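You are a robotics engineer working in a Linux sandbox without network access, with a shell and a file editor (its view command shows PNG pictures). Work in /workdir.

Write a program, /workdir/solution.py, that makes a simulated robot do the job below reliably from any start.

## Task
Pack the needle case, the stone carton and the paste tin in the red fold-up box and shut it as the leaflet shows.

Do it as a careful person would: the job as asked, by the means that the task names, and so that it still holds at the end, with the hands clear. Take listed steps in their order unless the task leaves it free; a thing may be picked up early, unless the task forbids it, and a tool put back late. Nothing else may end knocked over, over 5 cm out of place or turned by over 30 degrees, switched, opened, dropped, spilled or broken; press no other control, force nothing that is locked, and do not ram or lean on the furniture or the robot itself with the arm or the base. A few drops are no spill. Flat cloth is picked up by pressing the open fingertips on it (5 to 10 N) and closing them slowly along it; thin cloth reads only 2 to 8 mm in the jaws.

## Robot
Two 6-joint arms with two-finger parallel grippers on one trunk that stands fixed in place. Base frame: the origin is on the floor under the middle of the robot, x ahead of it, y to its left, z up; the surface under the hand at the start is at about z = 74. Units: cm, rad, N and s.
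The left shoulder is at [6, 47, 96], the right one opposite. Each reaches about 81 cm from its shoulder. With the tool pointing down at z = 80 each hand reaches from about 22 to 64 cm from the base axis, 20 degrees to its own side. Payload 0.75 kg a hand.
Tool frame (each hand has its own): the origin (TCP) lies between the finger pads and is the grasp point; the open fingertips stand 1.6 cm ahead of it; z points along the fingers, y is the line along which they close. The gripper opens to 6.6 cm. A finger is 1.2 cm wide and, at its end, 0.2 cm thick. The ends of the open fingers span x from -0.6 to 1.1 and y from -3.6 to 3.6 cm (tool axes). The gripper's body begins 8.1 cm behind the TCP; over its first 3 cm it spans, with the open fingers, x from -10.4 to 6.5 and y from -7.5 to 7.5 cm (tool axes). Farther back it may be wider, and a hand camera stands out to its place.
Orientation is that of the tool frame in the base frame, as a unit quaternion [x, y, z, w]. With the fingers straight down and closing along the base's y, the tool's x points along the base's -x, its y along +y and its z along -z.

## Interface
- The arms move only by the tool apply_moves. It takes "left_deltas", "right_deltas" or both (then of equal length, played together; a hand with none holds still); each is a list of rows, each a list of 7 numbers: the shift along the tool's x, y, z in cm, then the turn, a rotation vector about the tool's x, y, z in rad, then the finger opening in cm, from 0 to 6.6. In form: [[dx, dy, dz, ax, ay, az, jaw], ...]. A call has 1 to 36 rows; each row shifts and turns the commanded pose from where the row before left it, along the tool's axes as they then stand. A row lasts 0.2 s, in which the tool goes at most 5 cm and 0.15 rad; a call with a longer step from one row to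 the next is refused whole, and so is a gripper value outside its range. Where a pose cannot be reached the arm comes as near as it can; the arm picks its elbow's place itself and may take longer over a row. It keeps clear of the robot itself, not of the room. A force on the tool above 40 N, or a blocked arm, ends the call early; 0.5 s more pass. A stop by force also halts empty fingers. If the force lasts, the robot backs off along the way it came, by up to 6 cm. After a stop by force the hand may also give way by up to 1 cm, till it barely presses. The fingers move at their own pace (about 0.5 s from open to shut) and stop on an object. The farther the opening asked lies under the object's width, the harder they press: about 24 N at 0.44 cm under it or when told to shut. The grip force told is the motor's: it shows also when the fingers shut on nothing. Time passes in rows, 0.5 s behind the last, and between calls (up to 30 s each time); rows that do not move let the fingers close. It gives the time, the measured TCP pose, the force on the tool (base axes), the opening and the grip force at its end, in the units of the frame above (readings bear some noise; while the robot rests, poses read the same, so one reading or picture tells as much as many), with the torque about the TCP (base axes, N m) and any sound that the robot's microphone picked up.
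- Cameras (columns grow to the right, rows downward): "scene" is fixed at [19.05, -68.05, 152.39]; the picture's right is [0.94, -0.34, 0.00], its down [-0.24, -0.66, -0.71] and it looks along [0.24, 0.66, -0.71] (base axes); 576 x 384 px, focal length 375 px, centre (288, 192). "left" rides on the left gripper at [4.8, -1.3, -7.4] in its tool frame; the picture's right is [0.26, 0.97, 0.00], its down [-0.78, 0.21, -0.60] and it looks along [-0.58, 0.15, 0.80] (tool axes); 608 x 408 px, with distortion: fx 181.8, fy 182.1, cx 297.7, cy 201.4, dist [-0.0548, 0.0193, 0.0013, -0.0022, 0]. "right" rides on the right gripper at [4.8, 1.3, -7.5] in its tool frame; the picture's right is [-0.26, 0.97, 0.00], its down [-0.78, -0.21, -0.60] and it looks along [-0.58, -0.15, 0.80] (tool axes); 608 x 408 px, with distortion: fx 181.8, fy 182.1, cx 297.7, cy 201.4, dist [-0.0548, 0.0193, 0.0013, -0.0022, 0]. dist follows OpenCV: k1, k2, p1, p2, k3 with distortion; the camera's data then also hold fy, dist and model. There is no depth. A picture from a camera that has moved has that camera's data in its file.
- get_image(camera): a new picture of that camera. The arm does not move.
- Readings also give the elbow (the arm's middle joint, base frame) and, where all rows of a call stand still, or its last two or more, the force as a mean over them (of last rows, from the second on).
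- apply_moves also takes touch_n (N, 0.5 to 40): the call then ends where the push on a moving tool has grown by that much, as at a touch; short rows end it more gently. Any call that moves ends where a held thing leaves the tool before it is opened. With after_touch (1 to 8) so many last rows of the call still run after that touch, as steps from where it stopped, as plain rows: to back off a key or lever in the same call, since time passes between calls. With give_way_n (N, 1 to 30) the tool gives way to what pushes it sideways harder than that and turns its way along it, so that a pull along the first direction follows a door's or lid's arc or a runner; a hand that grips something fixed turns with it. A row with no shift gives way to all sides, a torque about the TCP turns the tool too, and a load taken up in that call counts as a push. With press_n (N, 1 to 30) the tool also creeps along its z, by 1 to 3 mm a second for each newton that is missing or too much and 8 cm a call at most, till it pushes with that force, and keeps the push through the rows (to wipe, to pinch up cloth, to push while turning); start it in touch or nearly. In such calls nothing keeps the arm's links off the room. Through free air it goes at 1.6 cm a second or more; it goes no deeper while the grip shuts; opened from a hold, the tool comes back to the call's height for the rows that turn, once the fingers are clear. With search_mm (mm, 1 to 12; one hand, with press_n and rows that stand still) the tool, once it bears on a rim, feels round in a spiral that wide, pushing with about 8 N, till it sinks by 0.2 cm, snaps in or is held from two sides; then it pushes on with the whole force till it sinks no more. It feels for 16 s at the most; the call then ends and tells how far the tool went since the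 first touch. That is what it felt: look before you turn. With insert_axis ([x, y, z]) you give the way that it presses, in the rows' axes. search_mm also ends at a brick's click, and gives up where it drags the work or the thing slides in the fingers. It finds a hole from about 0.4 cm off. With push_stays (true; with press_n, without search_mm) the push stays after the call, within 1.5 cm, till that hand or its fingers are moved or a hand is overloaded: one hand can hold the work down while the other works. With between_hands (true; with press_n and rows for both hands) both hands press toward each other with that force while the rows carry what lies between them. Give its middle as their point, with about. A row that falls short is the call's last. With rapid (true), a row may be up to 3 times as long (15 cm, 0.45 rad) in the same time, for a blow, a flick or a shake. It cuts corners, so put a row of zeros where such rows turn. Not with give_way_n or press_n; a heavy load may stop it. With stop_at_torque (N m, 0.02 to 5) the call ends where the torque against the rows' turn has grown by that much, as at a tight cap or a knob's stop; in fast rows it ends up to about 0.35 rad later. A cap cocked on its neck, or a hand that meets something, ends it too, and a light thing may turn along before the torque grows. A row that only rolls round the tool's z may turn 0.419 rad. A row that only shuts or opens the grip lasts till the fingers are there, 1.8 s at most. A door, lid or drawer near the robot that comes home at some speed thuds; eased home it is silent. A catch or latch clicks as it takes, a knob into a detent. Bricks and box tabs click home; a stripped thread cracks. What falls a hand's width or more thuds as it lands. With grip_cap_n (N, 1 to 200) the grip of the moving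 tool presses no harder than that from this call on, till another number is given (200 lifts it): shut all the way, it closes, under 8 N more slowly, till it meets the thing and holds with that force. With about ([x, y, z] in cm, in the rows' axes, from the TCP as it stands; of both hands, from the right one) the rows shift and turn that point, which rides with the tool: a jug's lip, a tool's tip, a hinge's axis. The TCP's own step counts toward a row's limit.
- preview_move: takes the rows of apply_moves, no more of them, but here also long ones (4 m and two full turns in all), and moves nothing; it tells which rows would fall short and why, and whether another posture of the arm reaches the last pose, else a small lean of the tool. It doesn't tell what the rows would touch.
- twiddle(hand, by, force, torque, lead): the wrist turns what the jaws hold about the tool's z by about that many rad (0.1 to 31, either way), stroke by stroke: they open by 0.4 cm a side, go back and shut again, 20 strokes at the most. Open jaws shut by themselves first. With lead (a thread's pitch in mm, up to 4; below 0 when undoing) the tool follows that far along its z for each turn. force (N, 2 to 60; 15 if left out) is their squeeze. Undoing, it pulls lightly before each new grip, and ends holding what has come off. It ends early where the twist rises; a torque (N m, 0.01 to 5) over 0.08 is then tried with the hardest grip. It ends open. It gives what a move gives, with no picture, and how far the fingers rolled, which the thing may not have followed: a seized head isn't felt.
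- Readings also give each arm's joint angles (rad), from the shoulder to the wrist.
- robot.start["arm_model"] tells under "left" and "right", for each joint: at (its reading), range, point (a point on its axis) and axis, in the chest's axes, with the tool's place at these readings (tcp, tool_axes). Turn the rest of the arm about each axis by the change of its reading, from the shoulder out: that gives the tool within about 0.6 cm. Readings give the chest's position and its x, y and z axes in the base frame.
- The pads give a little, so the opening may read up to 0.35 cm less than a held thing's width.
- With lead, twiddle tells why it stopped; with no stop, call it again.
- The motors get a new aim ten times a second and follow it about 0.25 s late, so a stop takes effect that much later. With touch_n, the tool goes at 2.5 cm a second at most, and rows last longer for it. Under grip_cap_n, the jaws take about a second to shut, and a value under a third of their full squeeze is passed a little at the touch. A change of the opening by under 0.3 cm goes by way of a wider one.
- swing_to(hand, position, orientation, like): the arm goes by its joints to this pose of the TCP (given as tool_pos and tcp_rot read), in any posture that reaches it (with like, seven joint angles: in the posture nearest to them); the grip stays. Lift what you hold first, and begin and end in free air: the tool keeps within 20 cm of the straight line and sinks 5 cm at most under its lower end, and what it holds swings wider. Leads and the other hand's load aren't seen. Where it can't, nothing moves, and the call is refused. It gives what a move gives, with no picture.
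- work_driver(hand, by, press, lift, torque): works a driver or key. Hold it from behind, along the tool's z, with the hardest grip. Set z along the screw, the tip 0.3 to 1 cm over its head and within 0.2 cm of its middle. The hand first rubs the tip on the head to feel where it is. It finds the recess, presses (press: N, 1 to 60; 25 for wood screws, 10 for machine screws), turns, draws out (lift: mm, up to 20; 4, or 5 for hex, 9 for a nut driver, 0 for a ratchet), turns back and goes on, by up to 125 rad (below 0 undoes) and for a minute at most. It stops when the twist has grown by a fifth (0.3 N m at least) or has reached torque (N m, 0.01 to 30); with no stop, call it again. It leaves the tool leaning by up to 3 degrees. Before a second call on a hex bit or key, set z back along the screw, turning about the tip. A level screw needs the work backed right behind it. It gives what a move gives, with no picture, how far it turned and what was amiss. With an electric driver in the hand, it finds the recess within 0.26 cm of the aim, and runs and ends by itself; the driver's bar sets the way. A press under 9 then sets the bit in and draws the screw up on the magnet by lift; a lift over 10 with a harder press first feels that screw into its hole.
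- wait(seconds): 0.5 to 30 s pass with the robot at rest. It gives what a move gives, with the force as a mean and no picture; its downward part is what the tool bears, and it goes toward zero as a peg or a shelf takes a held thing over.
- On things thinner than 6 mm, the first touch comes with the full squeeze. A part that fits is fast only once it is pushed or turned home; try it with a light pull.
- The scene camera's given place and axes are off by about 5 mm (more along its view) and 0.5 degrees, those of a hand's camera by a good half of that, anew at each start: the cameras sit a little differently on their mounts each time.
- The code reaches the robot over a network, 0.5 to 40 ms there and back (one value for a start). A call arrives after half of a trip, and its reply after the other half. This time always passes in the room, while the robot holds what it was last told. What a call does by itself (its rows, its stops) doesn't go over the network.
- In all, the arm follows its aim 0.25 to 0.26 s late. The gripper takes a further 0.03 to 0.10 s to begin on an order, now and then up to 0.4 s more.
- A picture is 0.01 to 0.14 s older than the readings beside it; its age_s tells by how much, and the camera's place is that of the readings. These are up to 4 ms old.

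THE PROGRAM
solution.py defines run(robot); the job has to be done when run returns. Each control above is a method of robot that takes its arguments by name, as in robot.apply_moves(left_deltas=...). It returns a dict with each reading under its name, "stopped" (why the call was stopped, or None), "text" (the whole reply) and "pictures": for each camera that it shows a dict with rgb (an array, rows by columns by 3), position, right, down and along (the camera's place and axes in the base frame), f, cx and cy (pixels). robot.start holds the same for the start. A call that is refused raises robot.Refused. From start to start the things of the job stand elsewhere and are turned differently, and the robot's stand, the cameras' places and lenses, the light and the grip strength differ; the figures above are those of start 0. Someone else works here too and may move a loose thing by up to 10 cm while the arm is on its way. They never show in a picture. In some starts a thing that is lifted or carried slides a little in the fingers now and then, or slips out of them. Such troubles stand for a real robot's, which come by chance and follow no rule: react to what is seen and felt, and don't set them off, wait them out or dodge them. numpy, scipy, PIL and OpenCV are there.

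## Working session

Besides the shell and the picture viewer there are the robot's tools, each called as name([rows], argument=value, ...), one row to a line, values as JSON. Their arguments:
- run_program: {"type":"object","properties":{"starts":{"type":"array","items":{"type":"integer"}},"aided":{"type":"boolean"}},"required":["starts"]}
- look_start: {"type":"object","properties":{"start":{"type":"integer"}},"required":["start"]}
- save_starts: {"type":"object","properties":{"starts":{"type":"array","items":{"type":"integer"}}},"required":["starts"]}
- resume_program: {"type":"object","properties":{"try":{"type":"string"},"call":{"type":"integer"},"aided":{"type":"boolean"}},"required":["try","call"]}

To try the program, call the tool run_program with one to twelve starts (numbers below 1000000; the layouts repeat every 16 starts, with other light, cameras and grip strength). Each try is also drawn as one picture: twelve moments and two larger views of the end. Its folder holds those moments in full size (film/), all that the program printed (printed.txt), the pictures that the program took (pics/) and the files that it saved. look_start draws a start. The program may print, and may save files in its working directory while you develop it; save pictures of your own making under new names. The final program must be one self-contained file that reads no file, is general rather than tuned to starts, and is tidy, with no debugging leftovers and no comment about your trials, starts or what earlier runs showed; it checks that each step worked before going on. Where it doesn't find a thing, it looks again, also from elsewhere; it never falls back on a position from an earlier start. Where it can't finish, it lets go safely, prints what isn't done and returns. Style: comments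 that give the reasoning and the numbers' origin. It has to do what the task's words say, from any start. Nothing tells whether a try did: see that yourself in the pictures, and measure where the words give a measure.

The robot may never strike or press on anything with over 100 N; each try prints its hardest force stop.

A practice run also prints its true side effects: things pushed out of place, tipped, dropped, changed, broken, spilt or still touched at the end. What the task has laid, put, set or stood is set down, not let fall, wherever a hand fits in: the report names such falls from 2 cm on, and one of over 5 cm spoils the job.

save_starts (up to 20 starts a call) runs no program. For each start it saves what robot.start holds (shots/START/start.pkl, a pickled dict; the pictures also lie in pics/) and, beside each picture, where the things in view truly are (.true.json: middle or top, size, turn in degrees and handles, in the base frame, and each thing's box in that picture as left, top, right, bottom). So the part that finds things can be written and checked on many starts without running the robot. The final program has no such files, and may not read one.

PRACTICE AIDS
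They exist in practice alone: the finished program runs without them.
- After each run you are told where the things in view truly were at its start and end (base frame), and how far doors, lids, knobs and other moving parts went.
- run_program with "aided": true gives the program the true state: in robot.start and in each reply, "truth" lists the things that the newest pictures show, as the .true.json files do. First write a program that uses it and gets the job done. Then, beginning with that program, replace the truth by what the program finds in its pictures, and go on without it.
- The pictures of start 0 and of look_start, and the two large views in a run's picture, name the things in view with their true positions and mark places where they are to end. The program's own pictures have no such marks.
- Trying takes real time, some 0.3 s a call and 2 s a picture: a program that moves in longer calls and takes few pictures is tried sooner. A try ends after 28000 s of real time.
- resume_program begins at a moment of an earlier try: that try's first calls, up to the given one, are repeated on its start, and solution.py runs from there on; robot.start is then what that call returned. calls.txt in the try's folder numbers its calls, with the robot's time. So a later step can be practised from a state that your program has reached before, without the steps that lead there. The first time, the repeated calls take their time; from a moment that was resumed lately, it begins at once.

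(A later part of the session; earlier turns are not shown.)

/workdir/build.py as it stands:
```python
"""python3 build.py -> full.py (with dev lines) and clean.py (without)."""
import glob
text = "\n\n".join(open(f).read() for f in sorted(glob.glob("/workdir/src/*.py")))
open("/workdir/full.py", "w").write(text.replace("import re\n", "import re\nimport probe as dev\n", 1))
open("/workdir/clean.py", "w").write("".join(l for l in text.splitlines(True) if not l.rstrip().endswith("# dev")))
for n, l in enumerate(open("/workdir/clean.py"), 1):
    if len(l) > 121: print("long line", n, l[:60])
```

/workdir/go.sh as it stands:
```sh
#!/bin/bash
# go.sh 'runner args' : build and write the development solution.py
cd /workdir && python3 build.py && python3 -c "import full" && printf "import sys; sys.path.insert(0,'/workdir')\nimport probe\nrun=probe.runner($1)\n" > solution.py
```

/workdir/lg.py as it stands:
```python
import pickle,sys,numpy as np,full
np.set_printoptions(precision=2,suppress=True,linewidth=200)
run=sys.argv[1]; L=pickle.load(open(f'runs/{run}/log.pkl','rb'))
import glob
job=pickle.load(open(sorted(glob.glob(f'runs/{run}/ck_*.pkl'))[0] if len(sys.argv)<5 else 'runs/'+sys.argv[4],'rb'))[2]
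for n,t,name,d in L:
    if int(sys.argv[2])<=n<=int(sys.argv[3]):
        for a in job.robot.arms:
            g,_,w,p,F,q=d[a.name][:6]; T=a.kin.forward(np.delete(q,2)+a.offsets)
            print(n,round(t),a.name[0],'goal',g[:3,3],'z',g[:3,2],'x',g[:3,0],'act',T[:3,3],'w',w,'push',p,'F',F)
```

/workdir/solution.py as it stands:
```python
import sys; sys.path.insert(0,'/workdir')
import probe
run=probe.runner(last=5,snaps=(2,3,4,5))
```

run_program(starts=[14,13], aided=true)

```text
start 14: the program ran to its end; ended at 673 s after 331 calls; force stops 0; side effects: none; picture: runs/056_start14/film.png
truly, at the start (base frame, cm): needle case middle [27.2, 36.3, 74.9], turned 82.0 degrees; red fold-up box inside top [37.5, 2.6, 74.3], turned -177.0 degrees; stone carton middle [46.8, -40.1, 75.0], turned 171.0 degrees; paste tin middle [49.1, 26.5, 75.0], turned -112.0 degrees; red fold-up box middle [37.5, 2.8, 74.1], turned -177.0 degrees; red fold-up box back wall middle [38.0, -8.3, 74.1], turned to -0.0 degrees (shut 90.0, open 0.0); red fold-up box right back ear middle [26.4, -8.8, 74.1], turned to 0.0 degrees (shut 90.0, open 0.0); red fold-up box inner wall middle [36.8, 19.3, 74.1], turned to 0.0 degrees (shut 90.0, open 0.0); red fold-up box lid middle [38.5, -18.8, 74.1], turned to 0.0 degrees (shut 90.0, open 0.0); red fold-up box wall top middle [36.9, 16.6, 74.1], turned to -0.0 degrees (shut 90.0, open 0.0); red fold-up box right lid wing middle [27.9, -19.6, 74.1], turned to 0.0 degrees (shut 90.0, open 0.0); red fold-up box front wall middle [37.0, 13.8, 74.1], turned to -0.0 degrees (shut 90.0, open 0.0); red fold-up box left front ear middle [48.5, 14.5, 74.1], turned to -0.0 degrees (shut 90.0, open 0.0); red fold-up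 box right side middle [25.9, 2.2, 74.1], turned to 0.0 degrees (shut 90.0, open 0.0); red fold-up box left back ear middle [49.5, -7.7, 74.1], turned to 0.0 degrees (shut 90.0, open 0.0); red fold-up box left lid wing middle [49.0, -18.7, 74.1], turned to 0.0 degrees (shut 90.0, open 0.0)
truly, at the end (base frame, cm): needle case middle [27.2, 36.3, 74.9], turned 82.0 degrees; red fold-up box inside top [38.0, 3.3, 74.3], turned 176.0 degrees; stone carton middle [46.8, -40.1, 75.0], turned 171.0 degrees; paste tin middle [50.1, 33.0, 75.0], turned -167.0 degrees; red fold-up box middle [38.0, 3.5, 74.2], turned 176.0 degrees; red fold-up box wall top middle [38.6, 11.8, 79.0], turned to 87.5 degrees (shut 90.0, open 0.0); red fold-up box left back ear middle [43.9, -5.2, 76.6], turned to 91.2 degrees (shut 90.0, open 0.0); red fold-up box front wall middle [38.6, 12.2, 76.6], turned to 89.4 degrees (shut 90.0, open 0.0); red fold-up box inner wall middle [38.6, 11.4, 76.6], turned to 91.6 degrees (shut 90.0, open 0.0); red fold-up box right back ear middle [30.9, -4.3, 76.6], turned to 90.9 degrees (shut 90.0, open 0.0); red fold-up box back wall middle [37.2, -7.6, 74.2], turned to -0.2 degrees (shut 90.0, open 0.0); red fold-up box left side middle [47.2, 2.8, 76.6], turned to 89.1 degrees (shut 90.0, open 0.0); red fold-up box lid middle [36.4, -18.1, 74.1], turned to 0.1 degrees (shut 90.0, open 0.0); red fold-up box right side middle [28.8, 4.2, 76.6], turned to 89.1 degrees (shut 90.0, open 0.0); red fold-up box left lid wing middle [46.9, -19.2, 74.2], turned to 1.0 degrees (shut 90.0, open 0.0); red fold-up box right lid wing middle [25.9, -17.6, 74.2], turned to 1.0 degrees (shut 90.0, open 0.0)
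truly, parts that move: red fold-up box back wall turns from 90 (shut) to 0 (open) degrees: -0 at the start, -0.8 to 13.7 on the way, -0.2 at the end; red fold-up box right back ear turns from 90 (shut) to 0 (open) degrees: 0 at the start, -55.5 to 156.3 on the way, 90.9 at the end; red fold-up box inner wall turns from 90 (shut) to 0 (open) degrees: 0 at the start, 0 to 127.4 on the way, 91.6 at the end; red fold-up box lid turns from 90 (shut) to 0 (open) degrees: 0 at the start, -0.2 to 0.1 on the way, 0.1 at the end; red fold-up box wall top turns from 90 (shut) to 0 (open) degrees: -0 at the start, -0 to 87.5 on the way, 87.5 at the end; red fold-up box right lid wing turns from 90 (shut) to 0 (open) degrees: 0 at the start, 0 to 1.4 on the way, 1 at the end; red fold-up box front wall turns from 90 (shut) to 0 (open) degrees: -0 at the start, -0.1 to 90.5 on the way, 89.4 at the end; red fold-up box left front ear turns from 90 (shut) to 0 (open) degrees: -0 at the start, -32.3 to 137.4 on the way, 89.6 at the end
ok

start 13: the program ran to its end; ended at 663 s after 329 calls; force stops 1, the hardest at 40 N; side effects: none; picture: runs/056_start13/film.png
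truly, at the start (base frame, cm): needle case middle [42.9, 42.9, 74.9], turned -117.0 degrees; red fold-up box inside top [34.3, -4.3, 74.3], turned -19.0 degrees; stone carton middle [28.3, -50.7, 75.0], turned -93.0 degrees; paste tin middle [31.7, 38.6, 75.0], turned -74.0 degrees; red fold-up box middle [34.2, -4.4, 74.1], turned -19.0 degrees; red fold-up box left lid wing middle [31.5, 19.8, 74.1], turned to 0.0 degrees (shut 90.0, open 0.0); red fold-up box lid middle [41.3, 16.0, 74.1], turned to 0.0 degrees (shut 90.0, open 0.0); red fold-up box lid flap middle [44.7, 25.5, 74.1], turned to 0.0 degrees (shut 90.0, open 0.0); red fold-up box front wall middle [30.6, -14.9, 74.1], turned to -0.0 degrees (shut 90.0, open 0.0); red fold-up box back wall middle [37.9, 6.0, 74.1], turned to -0.0 degrees (shut 90.0, open 0.0); red fold-up box left back ear middle [27.0, 9.8, 74.1], turned to 0.0 degrees (shut 90.0, open 0.0); red fold-up box left front ear middle [19.6, -11.2, 74.1], turned to -0.0 degrees (shut 90.0, open 0.0); red fold-up box wall top middle [29.7, -17.5, 74.1], turned to -0.0 degrees (shut 90.0, open 0.0); red fold-up box inner wall middle [28.8, -20.0, 74.1], turned to 0.0 degrees (shut 90.0, open 0.0); red fold-up box left side middle [23.3, -0.6, 74.1], turned to 0.0 degrees (shut 90.0, open 0.0); red fold-up box right lid wing middle [51.4, 12.8, 74.1], turned to 0.0 degrees (shut 90.0, open 0.0)
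truly, at the end (base frame, cm): needle case middle [42.9, 42.9, 74.9], turned -117.0 degrees; red fold-up box inside top [36.9, -3.6, 74.3], turned 4.0 degrees; stone carton middle [28.3, -50.7, 75.0], turned -93.0 degrees; paste tin middle [31.7, 38.6, 75.0], turned -74.0 degrees; red fold-up box middle [36.9, -3.8, 74.1], turned 4.0 degrees; red fold-up box wall top middle [37.6, -12.1, 79.0], turned to 88.7 degrees (shut 90.0, open 0.0); red fold-up box right back ear middle [42.8, 4.9, 76.6], turned to 92.3 degrees (shut 90.0, open 0.0); red fold-up box front wall middle [37.6, -12.5, 76.6], turned to 89.4 degrees (shut 90.0, open 0.0); red fold-up box inner wall middle [37.6, -11.8, 76.6], turned to 90.4 degrees (shut 90.0, open 0.0); red fold-up box right front ear middle [43.8, -11.6, 76.6], turned to 89.6 degrees (shut 90.0, open 0.0); red fold-up box back wall middle [36.1, 7.2, 74.2], turned to 0.7 degrees (shut 90.0, open 0.0); red fold-up box left back ear middle [29.8, 4.1, 76.6], turned to 88.9 degrees (shut 90.0, open 0.0); red fold-up box right side middle [46.1, -3.1, 76.6], turned to 89.2 degrees (shut 90.0, open 0.0); red fold-up box lid middle [35.3, 17.8, 74.2], turned to -1.0 degrees (shut 90.0, open 0.0); red fold-up box left side middle [27.8, -4.5, 76.6], turned to 89.2 degrees (shut 90.0, open 0.0); red fold-up box right lid wing middle [45.8, 18.9, 74.2], turned to 1.0 degrees (shut 90.0, open 0.0)
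truly, parts that move: red fold-up box left lid wing turns from 90 (shut) to 0 (open) degrees: 0 at the start, 0 to 5.5 on the way, 1 at the end; red fold-up box lid turns from 90 (shut) to 0 (open) degrees: 0 at the start, -1.3 to 0 on the way, -1 at the end; red fold-up box lid flap turns from 90 (shut) to 0 (open) degrees: 0 at the start, 0 to 0.5 on the way, 0.4 at the end; red fold-up box front wall turns from 90 (shut) to 0 (open) degrees: -0 at the start, -0 to 90.6 on the way, 89.4 at the end; red fold-up box back wall turns from 90 (shut) to 0 (open) degrees: -0 at the start, -0 to 15.4 on the way, 0.7 at the end; red fold-up box left back ear turns from 90 (shut) to 0 (open) degrees: 0 at the start, -69.5 to 155.3 on the way, 88.9 at the end; red fold-up box left front ear turns from 90 (shut) to 0 (open) degrees: -0 at the start, -69.6 to 133.8 on the way, 88.5 at the end; red fold-up box wall top turns from 90 (shut) to 0 (open) degrees: -0 at the start, -0 to 88.7 on the way, 88.7 at the end
ok
```

```bash
cd /workdir && for s in 14 13; do grep -v "camera\|\. above\|\. low\|\. down" runs/056_start$s/log.txt | sed -n '/STAGE 2/,$p' | cut -c1-170; echo -----; done
```

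```text
STAGE 2 fold up the sides #50 t=96 real 72
  LOOK #58 t=111 votes 237/56 at [ 37.5   6.7 181.3] err -0.1 0.1 -1 | 
   travel [-1.8  0.2] -0.1
    . edge [23.05  0.4   0.  ] w 4.37 F [-5.  5.  4.] tilt 16
    . top [14.56 -0.   15.39] w 4.33 F [ 9. -8. -1.] tilt 16
     snap top #71 s+=3
  LOOK #75 t=142 votes 279/90 at [ 37.7   6.8 180.8] err -0.1 0.1 -0 | s+ 7(7)
   travel [-0.1  1.6] 1.3
  LOOK #83 t=156 votes 214/71 at [ 38.7   7.1 180. ] err -0.1 0.2 -0 | 
    . edge [23.28 -0.23  0.1 ] w 5.33 F [3. 5. 3.] tilt 16
    . top [15.68  0.29 15.99] w 5.37 F [11. 11.  0.] tilt 16
     snap top #95 back=14 front=3 s+=23 s-=43
  LOOK #99 t=185 votes 259/84 at [ 38.9   7.3 177.8] err -0.1 0.1 -0 | back 0(-0) s+ 10(11) s- 13(15)
   travel [0.2 1.6] 1.3
  LOOK #106 t=198 votes 236/102 at [ 37.6   7.  178.5] err -0.0 0.1 -0 | 
   travel [-3.9 -1.5  1.5] 1.2
    . edge [4.91 0.31 0.07] w 6.59 F [5. 2. 8.] tilt 30
    . over [-2.6   0.32  1.91] w 3.26 F [ 8. -0. 13.] tilt 30
     snap over #114 front=0 fe-=-32 be-=-32 s-=148
  LOOK #118 t=231 votes 201/66 at [ 37.5   6.8 179.1] err -0.1 -0.0 0 | fe- 0(-15) be- 0(-15) s- 91(88)
   travel [0.8 1.6] 1.3
  LOOK #125 t=244 votes 171/82 at [ 38.8   7.4 179.6] err 0.0 0.2 -0 | fe- 0(-15) be- 0(-15)
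  LOOK #132 t=255 votes 179/82 at [ 38.4   7.  179.7] err 0.0 0.2 -0 | fe- 0(-15) be- 0(-15)
    . edge [4.67 0.14 0.22] w 6.59 F [8. 5. 0.] tilt 30
    . over [-2.73 -0.17  1.66] w 3.22 F [ 8.  5. 14.] tilt 30
     snap over #140 be+=-56 s+=154 fe+=-56
  LOOK #144 t=287 votes 109/31 at [ 38.3   6.8 179.6] err 0.0 -0.1 -0 | be+ 0(-28) fe- 0(-15) s+ 89(91) be- 0(-15) fe+ 0(-28)
CHECKPOINT 3 call 144
STAGE 3 fold in the ears #144 t=287 real 226
   travel [0.7 1.6] 1.3
  LOOK #153 t=302 votes 111/55 at [ 39.1   1.3 179.4] err 0.2 0.0 -1 | be+ 0(-28) fe- 0(-15) be- 0(-15) fe+ 0(-28)
  LOOK #160 t=313 votes 111/51 at [ 38.3   1.1 179.5] err 0.2 0.2 -1 | be+ 0(-28) fe- 0(-15) be- 0(-15) fe+ 0(-28)
  LOOK #162 t=315 votes 242/24 at [ 37.9   1.  179.6] err -0.2 0.1 -0 | be+ 0(-28) be- 0(-15)
  LOOK #166 t=322 votes 203/36 at [ 38.1   0.8 179.8] err -0.0 -0.1 -0 | be+ 0(-28) be- 0(-15)
     snap front ear+ #170 s+=86 fe+=132
  LOOK #173 t=346 votes 145/17 at [ 38.1   0.9 179.6] err 0.0 -0.0 -0 | be+ 0(-28) be- 0(-15) fe+ 80(132?)
     snap front ear- #177 fe-=137 fe+=77
  LOOK #182 t=373 votes 304/33 at [ 38.1   1.  179.6] err 0.0 0.1 -0 | be+ 0(-28) fe- 78(80) be- 0(-15) s- 84(81)
  LOOK #184 t=376 votes 187/8 at [ 38.1   1.  179.6] err 0.0 0.1 -0 | 
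  LOOK #188 t=384 votes 183/31 at [ 38.1   1.  179. ] err 0.0 0.1 -1 | 
     snap back ear+ #192 be+=108 s+=89
     snap back ear+ #197 be+=156 s+=83
  LOOK #200 t=419 votes 162/8 at [ 38.4   1.4 180.6] err 0.1 0.4 -0 | be+ 92(156?)
     snap back ear- #204 be+=92 be-=107 s-=88
     snap back ear- #209 be-=156 s-=84
  LOOK #214 t=456 votes 331/15 at [ 38.3   1.1 180.4] err -0.0 0.1 -1 | be- 93(92)
CHECKPOINT 4 call 214
STAGE 4 crease the front wall #214 t=456 real 383
  LOOK #218 t=465 votes 160/6 at [ 38.2   1.1 180.5] err -0.1 0.1 -0 | 
    . edge [5.26 0.06 0.1 ] w 4.62 F [ 1. -0.  3.] tilt 0
    . top [4.45 0.42 2.55] w 4.88 F [21.  5.  4.] tilt 0
     snap top #228 inner=17 top=15
  LOOK #232 t=494 votes 139/4 at [ 38.1   0.8 180.6] err -0.1 0.0 -0 | inner 6(8) top 8(6)
  LOOK #239 t=506 votes 175/28 at [ 38.8   8.8 179.9] err 0.0 0.2 -0 | 
  LOOK #246 t=517 votes 164/26 at [ 38.3   9.  179.9] err 0.1 0.2 -0 | 
   travel [-5.2 -3.1  1.5] 1.3
  LOOK #250 t=525 votes 124/9 at [ 38.1   8.8 180. ] err 0.0 0.0 -0 | 
     snap taken #254 
     snap pulled #257 inner=16 top=14 front=56 s+=81 fe+=82
     snap curled #263 inner=105 top=18 front=20 fe+=77
  LOOK #268 t=570 votes 296/9 at [ 38.1   9.  180. ] err -0.1 0.1 0 | inner 56(62) top 16(9)
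CHECKPOINT 5 call 268
STAGE 5 lock the front wall #268 t=570 real 527
  LOOK #277 t=584 votes 155/24 at [ 38.9   3.3 179.9] err 0.0 -0.0 -0 | inner 56(61) top 16(9?) front 20(24)
  LOOK #283 t=594 votes 163/29 at [ 38.4   3.1 180. ] err 0.2 0.1 0 | inner 56(61) top 16(8)
   travel [-4.3 -1.1  1.6] 1.3
   travel [0.7 3.4] 1.5
  LOOK #292 t=614 votes 92/9 at [ 38.    2.8 178.9] err -0.1 -0.0 -0 | inner 55(61) top 15(8) s+ 87(88) s- 88(88)
    . up [ 0.67 -0.31  3.74] w 6.59 F [ 2. -1.  3.] tilt 0
     snap up #296 front=81 fe-=88 s+=85 fe+=88 s-=82
    . over [0.82 0.82 1.72] w 3.66 F [6. 7. 7.] tilt 0
     snap over #298 inner=127 top=20 front=90 fe-=90 s-=86
    . squeeze [-0.34 -0.33  2.38] w 1.22 F [10.  9. -3.] tilt 0
   [300 t=630] ['stopped in row 1 (left hand): the held thing left the tool; the commanded pose is now the measured one']
    . home [0.25 0.21 1.32] w 1.15 F [-4. -3.  2.] tilt 0
     snap home #303 inner=121 top=54 s+=88
   [306 t=641] ['stopped in row 9 (left hand): the held thing left the tool; the commanded pose is now the measured one']
    . jaw 0 [0.57 0.44 1.23] w 0.85 F [ 2. -0.  2.] tilt 0
     snap jaw 0 #310 inner=109 top=71
    . jaw 1.3 [0.91 0.49 1.24] w 1.63 F [4. 3. 1.] tilt 0
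     snap jaw 1.3 #312 inner=112 top=58
    . jaw 0 [0.53 0.52 1.13] w 0.81 F [-0. -0.  2.] tilt 0
     snap jaw 0 #314 inner=119 top=61
    . jaw 1.5 [0.79 0.59 1.14] w 1.48 F [2. 2. 1.] tilt 0
     snap jaw 1.5 #316 inner=116 top=56
    . jaw 0 [0.59 0.45 1.18] w 0.89 F [4. 3. 2.] tilt 0
     snap jaw 0 #321 inner=108 top=72 s-=88
   [322 t=661] ['heard: click, click']
    . jaw 1.3 [0.79 0.52 1.14] w 1.26 F [-0. -1. -0.] tilt 0
     snap jaw 1.3 #323 inner=98 top=82
  LOOK #331 t=673 votes 314/3 at [ 38.    3.6 175.5] err 0.0 0.1 -1 | inner 95(92) top 86(88)
CHECKPOINT 6 call 331
END #331 t=673 real 664
-----
STAGE 2 fold up the sides #37 t=70 real 56
  LOOK #46 t=86 votes 237/44 at [ 37.4  -6.8 349.8] err 0.4 -0.3 -0 | 
  LOOK #53 t=97 votes 216/53 at [ 39.1  -6.9 354.9] err 0.3 -0.2 -0 | 
  LOOK #60 t=108 votes 229/65 at [ 40.3  -7.  358.7] err 0.4 -0.3 -0 | 
   travel [-1.   1.5] 1.2
    . edge [23.2  -0.65  0.25] w 4.37 F [-4. -3.  2.] tilt 24
    . top [14.64 -0.03 15.58] w 4.29 F [ 9.  7. -1.] tilt 24
     snap top #72 s-=2
  LOOK #76 t=139 votes 280/73 at [ 40.6  -7.1 358.8] err 0.4 -0.3 -0 | s- 7(6)
NOT DONE tip (-1, 'side-')
    . edge [23.15 -0.22  0.18] w 3.66 F [-1. -1.  3.] tilt 24
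    . top [15.46 -0.49 16.16] w 3.66 F [14.  6.  1.] tilt 24
     snap top #89 w-=6 back=15 s-=46 s+=7
  LOOK #93 t=168 votes 280/71 at [ 40.7  -7.8 358.9] err 0.4 -0.4 -0 | w- 0(1) back 0(1) s- 10(10) s+ 0(1)
    . edge [23.08  0.11  0.11] w 5.14 F [ 5. -8.  3.] tilt 24
    . top [15.55 -0.5  15.61] w 5.18 F [ 11. -10.  -0.] tilt 24
     snap top #106 front=2 back=14 s-=33 s+=40
  LOOK #110 t=197 votes 276/71 at [ 41.   -8.2 361.4] err 0.4 -0.5 -1 | back 0(1) s- 15(16) s+ 14(15)
    . edge [ 4.81 -0.21  0.11] w 6.59 F [17.  4.  8.] tilt 30
    . over [-2.68 -0.3   2.  ] w 3.26 F [ 9.  2. 13.] tilt 30
     snap over #118 fe+=-33 s+=148 be+=-33
  LOOK #122 t=228 votes 201/70 at [ 40.8  -8.3 360.4] err 0.3 -0.4 -1 | fe+ 0(-15) s+ 90(88) be+ 0(-15)
    . edge [4.63 0.03 0.24] w 6.59 F [10. -8.  1.] tilt 30
    . over [-2.54  0.14  1.41] w 3.26 F [10. -8. 14.] tilt 30
     snap over #130 front=0 be-=-70 fe-=-70 s-=158
  LOOK #134 t=259 votes 151/46 at [ 40.8  -8.4 360.7] err 0.4 -0.3 -0 | be- 0(-37) fe- 0(-37) s- 92(94) fe+ 0(-15) be+ 0(-15)
CHECKPOINT 3 call 134
STAGE 3 fold in the ears #134 t=259 real 204
   travel [0.7 1.6] 1.3
  LOOK #143 t=274 votes 121/40 at [ 39.3  -1.9 360.9] err 0.6 -0.3 -0 | be- 0(-37) fe- 0(-37) fe+ 0(-15?) be+ 0(-15)
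  LOOK #152 t=286 votes 137/38 at [ 38.1  -0.8 360.2] err 0.4 -0.3 0 | be- 0(-37) fe- 0(-37?) fe+ 0(-15) be+ 0(-15)
  LOOK #154 t=289 votes 252/27 at [ 38.   -0.8 359.9] err 0.3 -0.3 -0 | be- 0(-37) be+ 0(-15)
  LOOK #158 t=296 votes 242/28 at [ 38.2  -0.7 359.8] err 0.5 -0.2 -0 | be- 0(-37) be+ 0(-15)
     snap front ear+ #162 fe+=136
  LOOK #165 t=318 votes 187/31 at [ 38.1  -0.7 359.7] err 0.4 -0.2 -0 | be- 0(-37) fe+ 80(136?) s+ 87(82) be+ 0(-15)
     snap front ear- #169 fe-=133 s-=86 fe+=80
  LOOK #174 t=347 votes 309/35 at [ 38.2  -0.8 359.7] err 0.5 -0.3 -0 | be- 0(-37) fe- 79(78) be+ 0(-15)
  LOOK #176 t=351 votes 189/7 at [ 38.   -0.7 359.8] err 0.3 -0.2 -0 | 
  LOOK #180 t=358 votes 147/9 at [ 38.2  -0.9 359.5] err 0.5 -0.4 -1 | 
     snap back ear+ #184 s+=90 be+=110
     snap back ear+ #189 s+=83 be+=158
  LOOK #192 t=393 votes 162/21 at [ 38.2  -0.8 360. ] err 0.5 -0.2 0 | be+ 93(158?)
     snap back ear- #196 be-=108 s-=90 be+=94
     snap back ear- #201 be-=154 s-=85
  LOOK #206 t=434 votes 333/15 at [ 38.3  -1.  358.5] err 0.4 -0.3 -1 | be- 92(91)
CHECKPOINT 4 call 206
STAGE 4 crease the front wall #206 t=434 real 350
  LOOK #210 t=443 votes 168/4 at [ 38.3  -0.8 358.3] err 0.4 -0.1 -1 | 
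    . edge [ 5.31 -0.15  0.1 ] w 4.25 F [ 1. -1.  3.] tilt 0
    . top [ 2.19 -0.84  3.59] w 4.22 F [ 5. -4.  1.] tilt 0
     snap top #220 
  LOOK #224 t=472 votes 185/2 at [ 38.4  -0.8 358.8] err 0.4 -0.3 -0 | 
NOT DONE lift_edge ()
  LOOK #228 t=478 votes 165/5 at [ 38.4  -0.9 358.8] err 0.4 -0.4 -0 | 
    . edge [ 5.18 -0.12  0.09] w 4.0 F [-0.  1.  3.] tilt 0
    . top [ 3.22 -0.57  3.3 ] w 4.11 F [13. -3.  4.] tilt 0
     snap top #238 top=21 inner=33
  LOOK #242 t=508 votes 173/8 at [ 38.3  -0.7 358.1] err 0.4 -0.2 -1 | top 14(8) inner 10(14)
   [245 t=515] ['stopped in row 11 (left hand): the force on the tool passed its limit at 40 N (the readings are from after the stop); the commande']
  LOOK #251 t=520 votes 181/20 at [ 38.4  -8.4 359.8] err 0.4 -0.4 -0 | top 13(8) inner 9(14?)
   travel [-5.3 -2.7  1.4] 1.1
  LOOK #257 t=530 votes 151/10 at [ 38.3  -8.2 359.6] err 0.3 -0.3 -0 | top 13(8) inner 9(14)
     snap taken #261 
     snap pulled #264 front=56 fe-=82 top=12 inner=17 s-=82 fe+=82
     snap curled #270 front=21 fe-=77 top=19 inner=102 fe+=79
  LOOK #275 t=575 votes 336/9 at [ 38.3  -8.3 359.2] err 0.3 -0.3 -1 | front 24(25) top 15(9) inner 53(60)
CHECKPOINT 5 call 275
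STAGE 5 lock the front wall #275 t=575 real 499
  LOOK #284 t=589 votes 165/13 at [ 38.8  -3.3 360.4] err 0.5 -0.4 -1 | top 15(9?) inner 53(60)
   travel [-4.9 -2.9  0.3] -0.0
  LOOK #291 t=603 votes 131/4 at [ 38.4  -3.2 360.1] err 0.3 -0.2 0 | top 15(9) inner 52(60) s+ 88(88)
    . up [0.56 0.07 3.97] w 6.59 F [3. 2. 3.] tilt 0
     snap up #295 front=83 s-=84 fe+=88 s+=83
    . over [ 0.38 -1.17  1.97] w 3.63 F [ 4. -6.  6.] tilt 0
     snap over #297 front=90 top=21 inner=120 s+=85
    . squeeze [-0.31 -0.31  1.93] w 1.33 F [ 13. -11.  -0.] tilt 0
    . home [-0.36 -0.21  1.89] w 1.18 F [-11.   8.  -4.] tilt 0
     snap home #300 top=51 inner=122 s-=87 s+=87
   [302 t=623] ['stopped in row 6 (right hand): the held thing left the tool; the commanded pose is now the measured one']
   [303 t=624] ['stopped in row 1 (right hand): the held thing left the tool; the commanded pose is now the measured one']
    . jaw 0 [ 0.56 -0.32  1.2 ] w 0.81 F [ 2. -3.  4.] tilt 0
     snap jaw 0 #308 top=58
    . jaw 1.3 [ 0.7  -0.42  1.2 ] w 1.33 F [-0. -0.  1.] tilt 0
     snap jaw 1.3 #310 top=54 inner=119
    . jaw 0 [ 0.49 -0.45  1.2 ] w 0.81 F [-4.  2.  1.] tilt 0
     snap jaw 0 #312 top=58
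    . jaw 1.5 [ 0.83 -0.59  1.2 ] w 1.81 F [-0.  0.  1.] tilt 0
     snap jaw 1.5 #314 top=50 inner=117
    . jaw 0 [ 0.51 -0.46  1.2 ] w 0.85 F [0. 0. 1.] tilt 0
     snap jaw 0 #319 top=72 inner=108
   [320 t=650] ['heard: click, click']
    . jaw 1.3 [ 0.76 -0.44  1.2 ] w 1.33 F [-1.  1.  0.] tilt 0
     snap jaw 1.3 #321 top=82 inner=97
  LOOK #329 t=663 votes 318/6 at [ 37.4  -4.1 363.9] err 0.5 -0.3 -0 | fe- 90(77?) top 85(89) inner 95(90)
CHECKPOINT 6 call 329
END #329 t=663 real 611
-----
```

```bash
cd /workdir && python3 lg.py 056_start13 242 247; ./go.sh "ck='056_start14/ck_6.pkl',snaps=(6,7,8,9)"
```

```text
243 510 l goal [38.93 18.17 85.03] z [ 0.   -0.17 -0.98] x [ 0.    0.98 -0.17] act [39.07 18.33 84.79] w 0.0 push [0. 0. 0.] F [6.4, -5.1, -3.3]
243 510 r goal [38.31 -0.63 85.03] z [-0.    0.17 -0.98] x [-0.   -0.98 -0.17] act [38.09 -0.52 85.13] w 6.59 push [0. 0. 0.] F [-6.7, -10.1, 0.1]
244 513 l goal [38.93 18.17 76.18] z [ 0.   -0.17 -0.98] x [ 0.    0.98 -0.17] act [39.06 18.53 76.06] w 0.0 push [  0.   0. -14.] F [1.5, -2.7, 18.6]
244 513 r goal [38.31 -0.63 76.18] z [ 0.    0.17 -0.98] x [ 0.   -0.98 -0.17] act [37.94 -0.49 76.07] w 0.0 push [  0.   0. -14.] F [1.2, 3.3, 16.0]
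245 515 l goal [38.3   9.9  76.18] z [ 0.   -0.17 -0.98] x [ 0.    0.98 -0.17] act [38.65 12.39 76.03] w 0.0 push [ -0.38  -4.99 -14.  ] F [-0.7, -0.8, 0.6]
245 515 r goal [38.3  -8.9  76.18] z [ 0.    0.17 -0.98] x [ 0.   -0.98 -0.17] act [38.19 -7.19 76.53] w 0.0 push [ -0.  -5. -14.] F [-6.3, -6.6, 2.2]
246 516 l goal [38.41 11.39 76.03] z [ 0.   -0.17 -0.99] x [ 0.    0.99 -0.17] act [38.74 11.72 76.13] w 0.0 push [0. 0. 0.] F [-4.8, 7.8, 7.0]
246 516 r goal [37.94 -8.19 76.53] z [-0.01  0.16 -0.99] x [ 0.   -0.99 -0.16] act [37.91 -8.03 76.06] w 0.0 push [0. 0. 0.] F [7.6, 8.0, -2.6]
247 517 l goal [38.07 10.39 76.03] z [ 0.   -0.17 -0.99] x [ 0.    0.99 -0.17] act [38.57 10.73 76.16] w 0.0 push [0. 0. 0.] F [-5.2, 8.8, 7.7]
247 517 r goal [37.98 -9.19 76.53] z [-0.01  0.16 -0.99] x [ 0.   -0.99 -0.16] act [37.92 -9.01 76.05] w 0.0 push [0. 0. 0.] F [7.1, 7.9, -3.0]
```

resume_program(try="056_start14", call=331, aided=true)

```text
start 14: the program ran to its end; ended at 1092 s after 218 calls; force stops 0; side effects: none; picture: runs/057_start14/film.png
truly, at the start (base frame, cm): needle case middle [27.2, 36.3, 74.9], turned 82.0 degrees; red fold-up box inside top [37.5, 2.6, 74.3], turned -177.0 degrees; stone carton middle [46.8, -40.1, 75.0], turned 171.0 degrees; paste tin middle [49.1, 26.5, 75.0], turned -112.0 degrees; red fold-up box middle [37.5, 2.8, 74.1], turned -177.0 degrees; red fold-up box back wall middle [38.0, -8.3, 74.1], turned to -0.0 degrees (shut 90.0, open 0.0); red fold-up box right back ear middle [26.4, -8.8, 74.1], turned to 0.0 degrees (shut 90.0, open 0.0); red fold-up box inner wall middle [36.8, 19.3, 74.1], turned to 0.0 degrees (shut 90.0, open 0.0); red fold-up box lid middle [38.5, -18.8, 74.1], turned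 to 0.0 degrees (shut 90.0, open 0.0); red fold-up box wall top middle [36.9, 16.6, 74.1], turned to -0.0 degrees (shut 90.0, open 0.0); red fold-up box right lid wing middle [27.9, -19.6, 74.1], turned to 0.0 degrees (shut 90.0, open 0.0); red fold-up box front wall middle [37.0, 13.8, 74.1], turned to -0.0 degrees (shut 90.0, open 0.0); red fold-up box left front ear middle [48.5, 14.5, 74.1], turned to -0.0 degrees (shut 90.0, open 0.0); red fold-up box right side middle [25.9, 2.2, 74.1], turned to 0.0 degrees (shut 90.0, open 0.0); red fold-up box left back ear middle [49.5, -7.7, 74.1], turned to 0.0 degrees (shut 90.0, open 0.0); red fold-up box left lid wing middle [49.0, -18.7, 74.1], turned to 0.0 degrees (shut 90.0, open 0.0)
truly, at the end (base frame, cm): red fold-up box middle [38.4, 3.7, 74.1], turned -180.0 degrees; red fold-up box wall top middle [38.4, 12.0, 79.0], turned to 85.2 degrees (shut 90.0, open 0.0); red fold-up box front wall middle [38.4, 12.4, 76.6], turned to 89.4 degrees (shut 90.0, open 0.0); red fold-up box lid flap middle [38.4, 11.2, 76.6], turned to 85.8 degrees (shut 90.0, open 0.0); red fold-up box back wall middle [38.5, -5.1, 76.6], turned to 87.5 degrees (shut 90.0, open 0.0); red fold-up box lid middle [38.4, 3.0, 78.7], turned to 93.9 degrees (shut 90.0, open 0.0); red fold-up box right side middle [29.3, 3.6, 76.6], turned to 89.4 degrees (shut 90.0, open 0.0); red fold-up box right lid wing middle [29.8, 3.2, 76.9], turned to 91.0 degrees (shut 90.0, open 0.0); red fold-up box left side middle [47.6, 3.7, 76.6], turned to 89.4 degrees (shut 90.0, open 0.0)
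truly, parts that move: red fold-up box back wall turns from 90 (shut) to 0 (open) degrees: -0 at the start, -0.8 to 90.6 on the way, 87.5 at the end; red fold-up box right back ear turns from 90 (shut) to 0 (open) degrees: 0 at the start, -55.5 to 156.3 on the way, 89.5 at the end; red fold-up box inner wall turns from 90 (shut) to 0 (open) degrees: 0 at the start, 0 to 127.4 on the way, 93.9 at the end; red fold-up box lid turns from 90 (shut) to 0 (open) degrees: 0 at the start, -0.2 to 93.9 on the way, 93.9 at the end; red fold-up box wall top turns from 90 (shut) to 0 (open) degrees: -0 at the start, -0 to 87.5 on the way, 85.2 at the end; red fold-up box right lid wing turns from 90 (shut) to 0 (open) degrees: 0 at the start, -0.1 to 153.9 on the way, 91 at the end; red fold-up box front wall turns from 90 (shut) to 0 (open) degrees: -0 at the start, -0.1 to 90.5 on the way, 89.4 at the end; red fold-up box left front ear turns from 90 (shut) to 0 (open) degrees: -0 at the start, -32.3 to 137.4 on the way, 89.6 at the end
ok
```

```bash
cd /workdir && grep -v "camera\|\. above\|\. low\|\. down" runs/057_start14/log.txt | cut -c1-170; ./go.sh "ck='056_start13/ck_6.pkl',snaps=(6,7,8,9)"
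```

```text
STAGE 6 fold the lid's wings #331 t=673 real 0
  LOOK #337 t=684 votes 153/43 at [ 39.    8.7 178.6] err 0.0 0.2 -0 | be+ 93(91) inner 95(92) top 86(88) front 91(89) fe- 90(90) s+ 91(89) be- 93(91) fe+ 90(90) s- 91(89
  LOOK #344 t=695 votes 149/47 at [ 38.8   8.9 179.1] err 0.1 0.2 0 | 
   travel [-2.9 -0.6  1.3] 1.0
    . edge [21.5   0.08  0.19] w 3.7 F [-3. -2.  5.] tilt 16
    . top [13.51 -0.27 14.57] w 3.63 F [ 8.  6. -2.] tilt 16
     snap top #359 
  LOOK #363 t=729 votes 314/5 at [ 39.2   8.6 178. ] err 0.2 0.0 0 | 
NOT DONE tip (1, 'wing+')
   travel [-0.5  1.6] 1.3
  LOOK #372 t=744 votes 149/22 at [ 38.9   8.8 178.6] err -0.1 0.0 -0 | 
   travel [-3.5 -1.  -0.4] -0.7
    . edge [21.56 -0.32  0.27] w 3.7 F [-7. -6.  4.] tilt 16
    . top [13.54 -0.22 15.46] w 3.66 F [ 4.  3. -0.] tilt 16
     snap top #385 
  LOOK #389 t=776 votes 315/6 at [ 39.7   8.4 177.3] err 0.1 0.1 -1 | w+ 9(9)
    . edge [21.34  0.26  0.04] w 5.66 F [ 4. -5.  5.] tilt 32
    . top [13.87 -0.76 14.28] w 5.66 F [ 11. -12.  -0.] tilt 32
     snap top #404 w+=24 w-=41
  LOOK #408 t=807 votes 273/3 at [ 39.8   8.5 177.6] err 0.2 -0.0 -0 | w+ 16(14) w- 11(11)
   travel [0.1 1.6] 1.3
  LOOK #417 t=822 votes 146/22 at [ 39.3   8.9 177.9] err 0.1 0.2 -0 | 
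  LOOK #423 t=832 votes 149/23 at [ 39.    9.  178.3] err -0.0 0.2 -1 | 
   travel [-4.2 -3.   0.4  1.6] 1.3
    . edge [ 4.06 -0.28  0.17] w 6.59 F [12.  2.  7.] tilt 30
    . over [-2.66 -0.38  1.21] w 3.26 F [ 3. -0.  5.] tilt 30
     snap over #431 w-=160
  LOOK #435 t=867 votes 283/17 at [ 39.4   8.8 177.3] err 0.2 -0.0 -1 | w- 97(95)
    . edge [ 3.89 -0.08  0.3 ] w 6.59 F [ 9. -8.  1.] tilt 30
    . over [-1.99 -0.06  1.4 ] w 3.26 F [ 6. -4.  6.] tilt 30
     snap over #443 w+=154
  LOOK #447 t=898 votes 193/11 at [ 39.3   8.8 177.2] err 0.2 0.1 -1 | w+ 92(91)
CHECKPOINT 7 call 447
STAGE 7 pack the things #447 t=898 real 246
   travel [0.4 1.6] 1.3
  LOOK #456 t=913 votes 137/41 at [ 38.9   3.5 178.6] err 0.1 0.1 -0 | 
  LOOK #463 t=924 votes 135/34 at [ 38.4   3.  179.5] err 0.0 -0.1 -0 | w+ 96(91)
  ITEM #465 needle [27.2 36.3 81.4] 0.09 err -0.0 0.0 -1 z 0.9 tilt 0
  ITEM #467 needle [27.1 36.4 81.6] 0.16 err -0.1 0.1 -0 z 0.9 tilt 0
   held (array([42.66,  3.24, 90.04]), (12.5, 3.4, 1.9), np.float64(0.18598007758682655)) [ 42.74   2.79 269.5 ] -0.3696152398186854
  ITEM #478 needle [42.9  3.  88.7] 0.06 err 0.0 -0.0 -0 z 1.2 tilt 0
  ITEM #480 stone  [ 46.8 -39.9 -10.2] 0.05 err -0.0 0.2 -1 z 1.0 tilt 0
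  ITEM #482 stone  [ 46.8 -40.  -10. ] 0.04 err 0.0 0.1 -1 z 1.0 tilt 0
   held (array([35.64, -0.61, -0.96]), (8.5, 3.0, 2.0), np.float64(0.03206196833008732)) [35.92 -0.25 -0.5 ] -0.18741414403751833
  ITEM #488 stone  [35.8 -0.6  0.6] 0.06 err 0.1 0.1 -0 z 1.3 tilt 0
  ITEM #490 paste  [50.1 33.  -3. ] 0.06 err -0.0 -0.0 0 z 1.0 tilt 0
  ITEM #492 paste  [50.1 32.9 -2.2] 0.09 err 0.0 -0.1 0 z 1.0 tilt 0
   held (array([36.  ,  5.42, -0.58]), (5.4, 5.4, 2.0), np.float64(0.1860236611787611)) [ 36.07   5.45 269.5 ] -0.19536609004994432
  ITEM #498 paste  [36.1  5.9  3.9] 0.10 err -0.0 -0.1 0 z 1.3 tilt 0
CHECKPOINT 8 call 498
STAGE 8 raise the back wall and fold the flap #498 t=982 real 306
  LOOK #501 t=985 votes 385/11 at [ 38.4   3.1 179.6] err 0.1 0.1 -0 | 
   wing 0.18
     snap lifted #507 back=73 lid=9
  LOOK #511 t=1007 votes 443/7 at [ 38.5   3.1 179.9] err 0.1 -0.0 -0 | back 21(21) lid 2(9?)
   flap 0.18
     snap curled #516 back=18 lid=2 flap=116
  LOOK #521 t=1034 votes 443/10 at [ 38.5   3.2 179.8] err 0.1 0.2 -0 | back 23(24) top 83(87) flap 61(65)
CHECKPOINT 9 call 522
STAGE 9 shut the lid #522 t=1038 real 361
     snap raised #526 back=91 inner=94 lid=14
     snap low #529 lid=62
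     snap at flap #532 lid=70
     snap pushed #534 back=86 lid=75 flap=106
     snap entered #536 lid=84 flap=101
    . shut [-3.06 -0.04  5.07] w 0.0 F [-2. -1.  3.] tilt 0
     snap shut #540 lid=94 flap=86
  LOOK #546 t=1084 votes 396/3 at [ 38.6   3.9 180. ] err 0.2 0.2 -0 | lid 88(94) flap 70(86)
CHECKPOINT 10 call 546
END #549 t=1092 real 399
```

View /workdir/runs/057_start14/film.png

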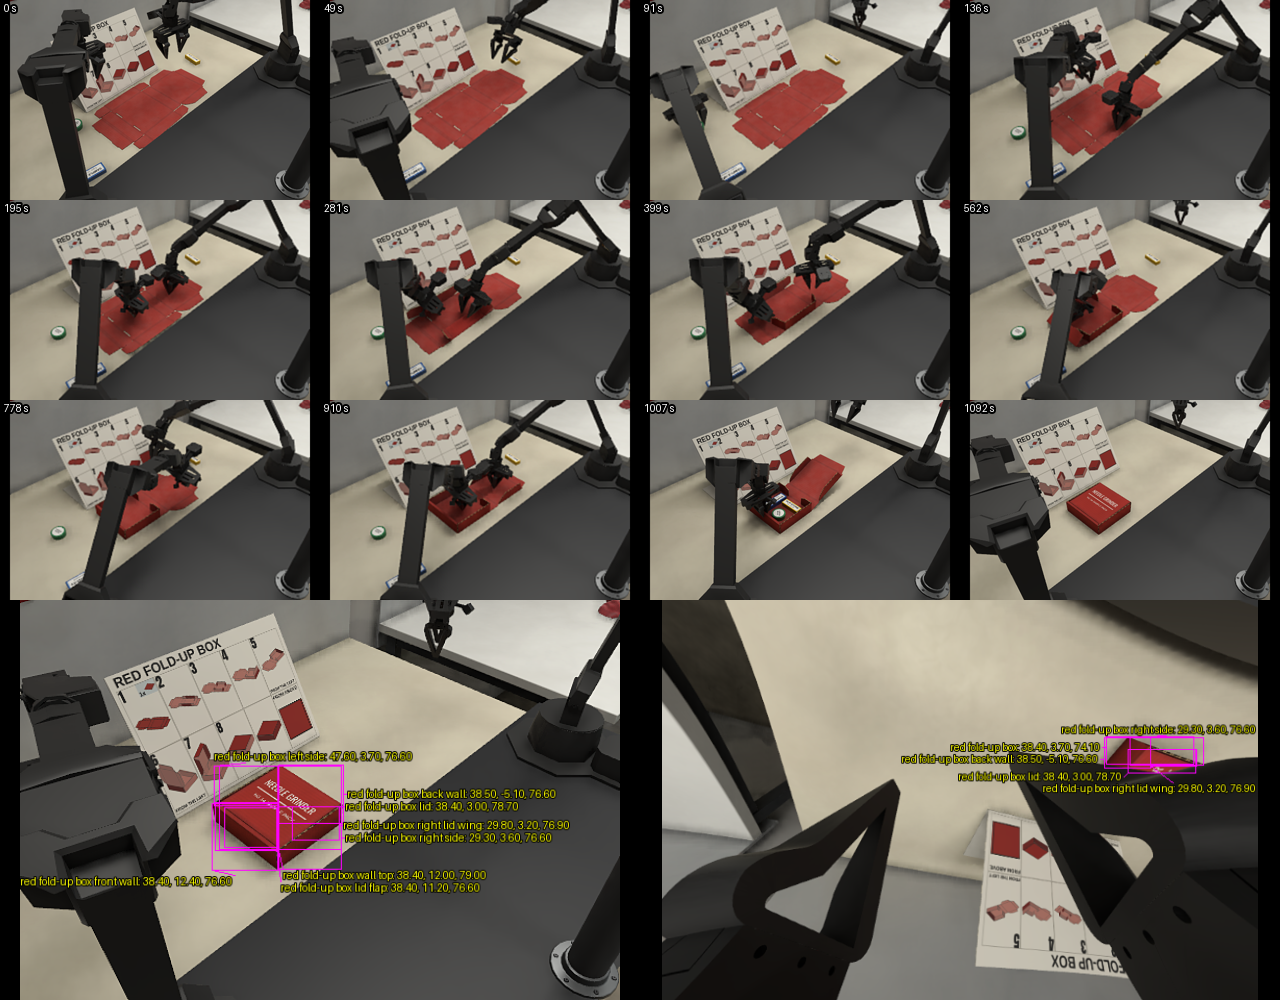

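resume_program(try="056_start13", call=329, aided=true)

```text
start 13: the program ran to its end; ended at 1018 s after 180 calls; force stops 1, the hardest at 40 N; side effects: none; picture: runs/058_start13/film.png
truly, at the start (base frame, cm): needle case middle [42.9, 42.9, 74.9], turned -117.0 degrees; red fold-up box inside top [34.3, -4.3, 74.3], turned -19.0 degrees; stone carton middle [28.3, -50.7, 75.0], turned -93.0 degrees; paste tin middle [31.7, 38.6, 75.0], turned -74.0 degrees; red fold-up box middle [34.2, -4.4, 74.1], turned -19.0 degrees; red fold-up box left lid wing middle [31.5, 19.8, 74.1], turned to 0.0 degrees (shut 90.0, open 0.0); red fold-up box lid middle [41.3, 16.0, 74.1], turned to 0.0 degrees (shut 90.0, open 0.0); red fold-up box lid flap middle [44.7, 25.5, 74.1], turned to 0.0 degrees (shut 90.0, open 0.0); red fold-up box front wall middle [30.6, -14.9, 74.1], turned to -0.0 degrees (shut 90.0, open 0.0); red fold-up box back wall middle [37.9, 6.0, 74.1], turned to -0.0 degrees (shut 90.0, open 0.0); red fold-up box left back ear middle [27.0, 9.8, 74.1], turned to 0.0 degrees (shut 90.0, open 0.0); red fold-up box left front ear middle [19.6, -11.2, 74.1], turned to -0.0 degrees (shut 90.0, open 0.0); red fold-up box wall top middle [29.7, -17.5, 74.1], turned to -0.0 degrees (shut 90.0, open 0.0); red fold-up box inner wall middle [28.8, -20.0, 74.1], turned to 0.0 degrees (shut 90.0, open 0.0); red fold-up box left side middle [23.3, -0.6, 74.1], turned to 0.0 degrees (shut 90.0, open 0.0); red fold-up box right lid wing middle [51.4, 12.8, 74.1], turned to 0.0 degrees (shut 90.0, open 0.0)
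truly, at the end (base frame, cm): red fold-up box middle [38.0, -3.9, 74.1], turned 0.0 degrees; red fold-up box wall top middle [38.0, -12.2, 79.0], turned to 86.3 degrees (shut 90.0, open 0.0); red fold-up box front wall middle [38.0, -12.6, 76.6], turned to 89.4 degrees (shut 90.0, open 0.0); red fold-up box inner wall middle [38.0, -11.9, 76.6], turned to 92.9 degrees (shut 90.0, open 0.0); red fold-up box lid middle [38.0, -3.2, 78.7], turned to 94.4 degrees (shut 90.0, open 0.0); red fold-up box back wall middle [38.0, 4.9, 76.6], turned to 87.5 degrees (shut 90.0, open 0.0); red fold-up box left back ear middle [31.6, 4.5, 76.6], turned to 89.5 degrees (shut 90.0, open 0.0); red fold-up box left side middle [28.8, -3.8, 76.6], turned to 89.5 degrees (shut 90.0, open 0.0); red fold-up box left lid wing middle [29.4, -3.4, 76.8], turned to 92.2 degrees (shut 90.0, open 0.0); red fold-up box right side middle [47.2, -3.9, 76.6], turned to 89.5 degrees (shut 90.0, open 0.0)
truly, parts that move: red fold-up box left lid wing turns from 90 (shut) to 0 (open) degrees: 0 at the start, -0.1 to 155.9 on the way, 92.2 at the end; red fold-up box lid turns from 90 (shut) to 0 (open) degrees: 0 at the start, -1.3 to 94.4 on the way, 94.4 at the end; red fold-up box lid flap turns from 90 (shut) to 0 (open) degrees: 0 at the start, 0 to 113.3 on the way, 85.3 at the end; red fold-up box front wall turns from 90 (shut) to 0 (open) degrees: -0 at the start, -0 to 90.6 on the way, 89.4 at the end; red fold-up box back wall turns from 90 (shut) to 0 (open) degrees: -0 at the start, -0.1 to 90.6 on the way, 87.5 at the end; red fold-up box left back ear turns from 90 (shut) to 0 (open) degrees: 0 at the start, -69.5 to 155.3 on the way, 89.5 at the end; red fold-up box left front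 ear turns from 90 (shut) to 0 (open) degrees: -0 at the start, -69.6 to 133.8 on the way, 89.6 at the end; red fold-up box wall top turns from 90 (shut) to 0 (open) degrees: -0 at the start, -0 to 88.7 on the way, 86.3 at the end
ok
```

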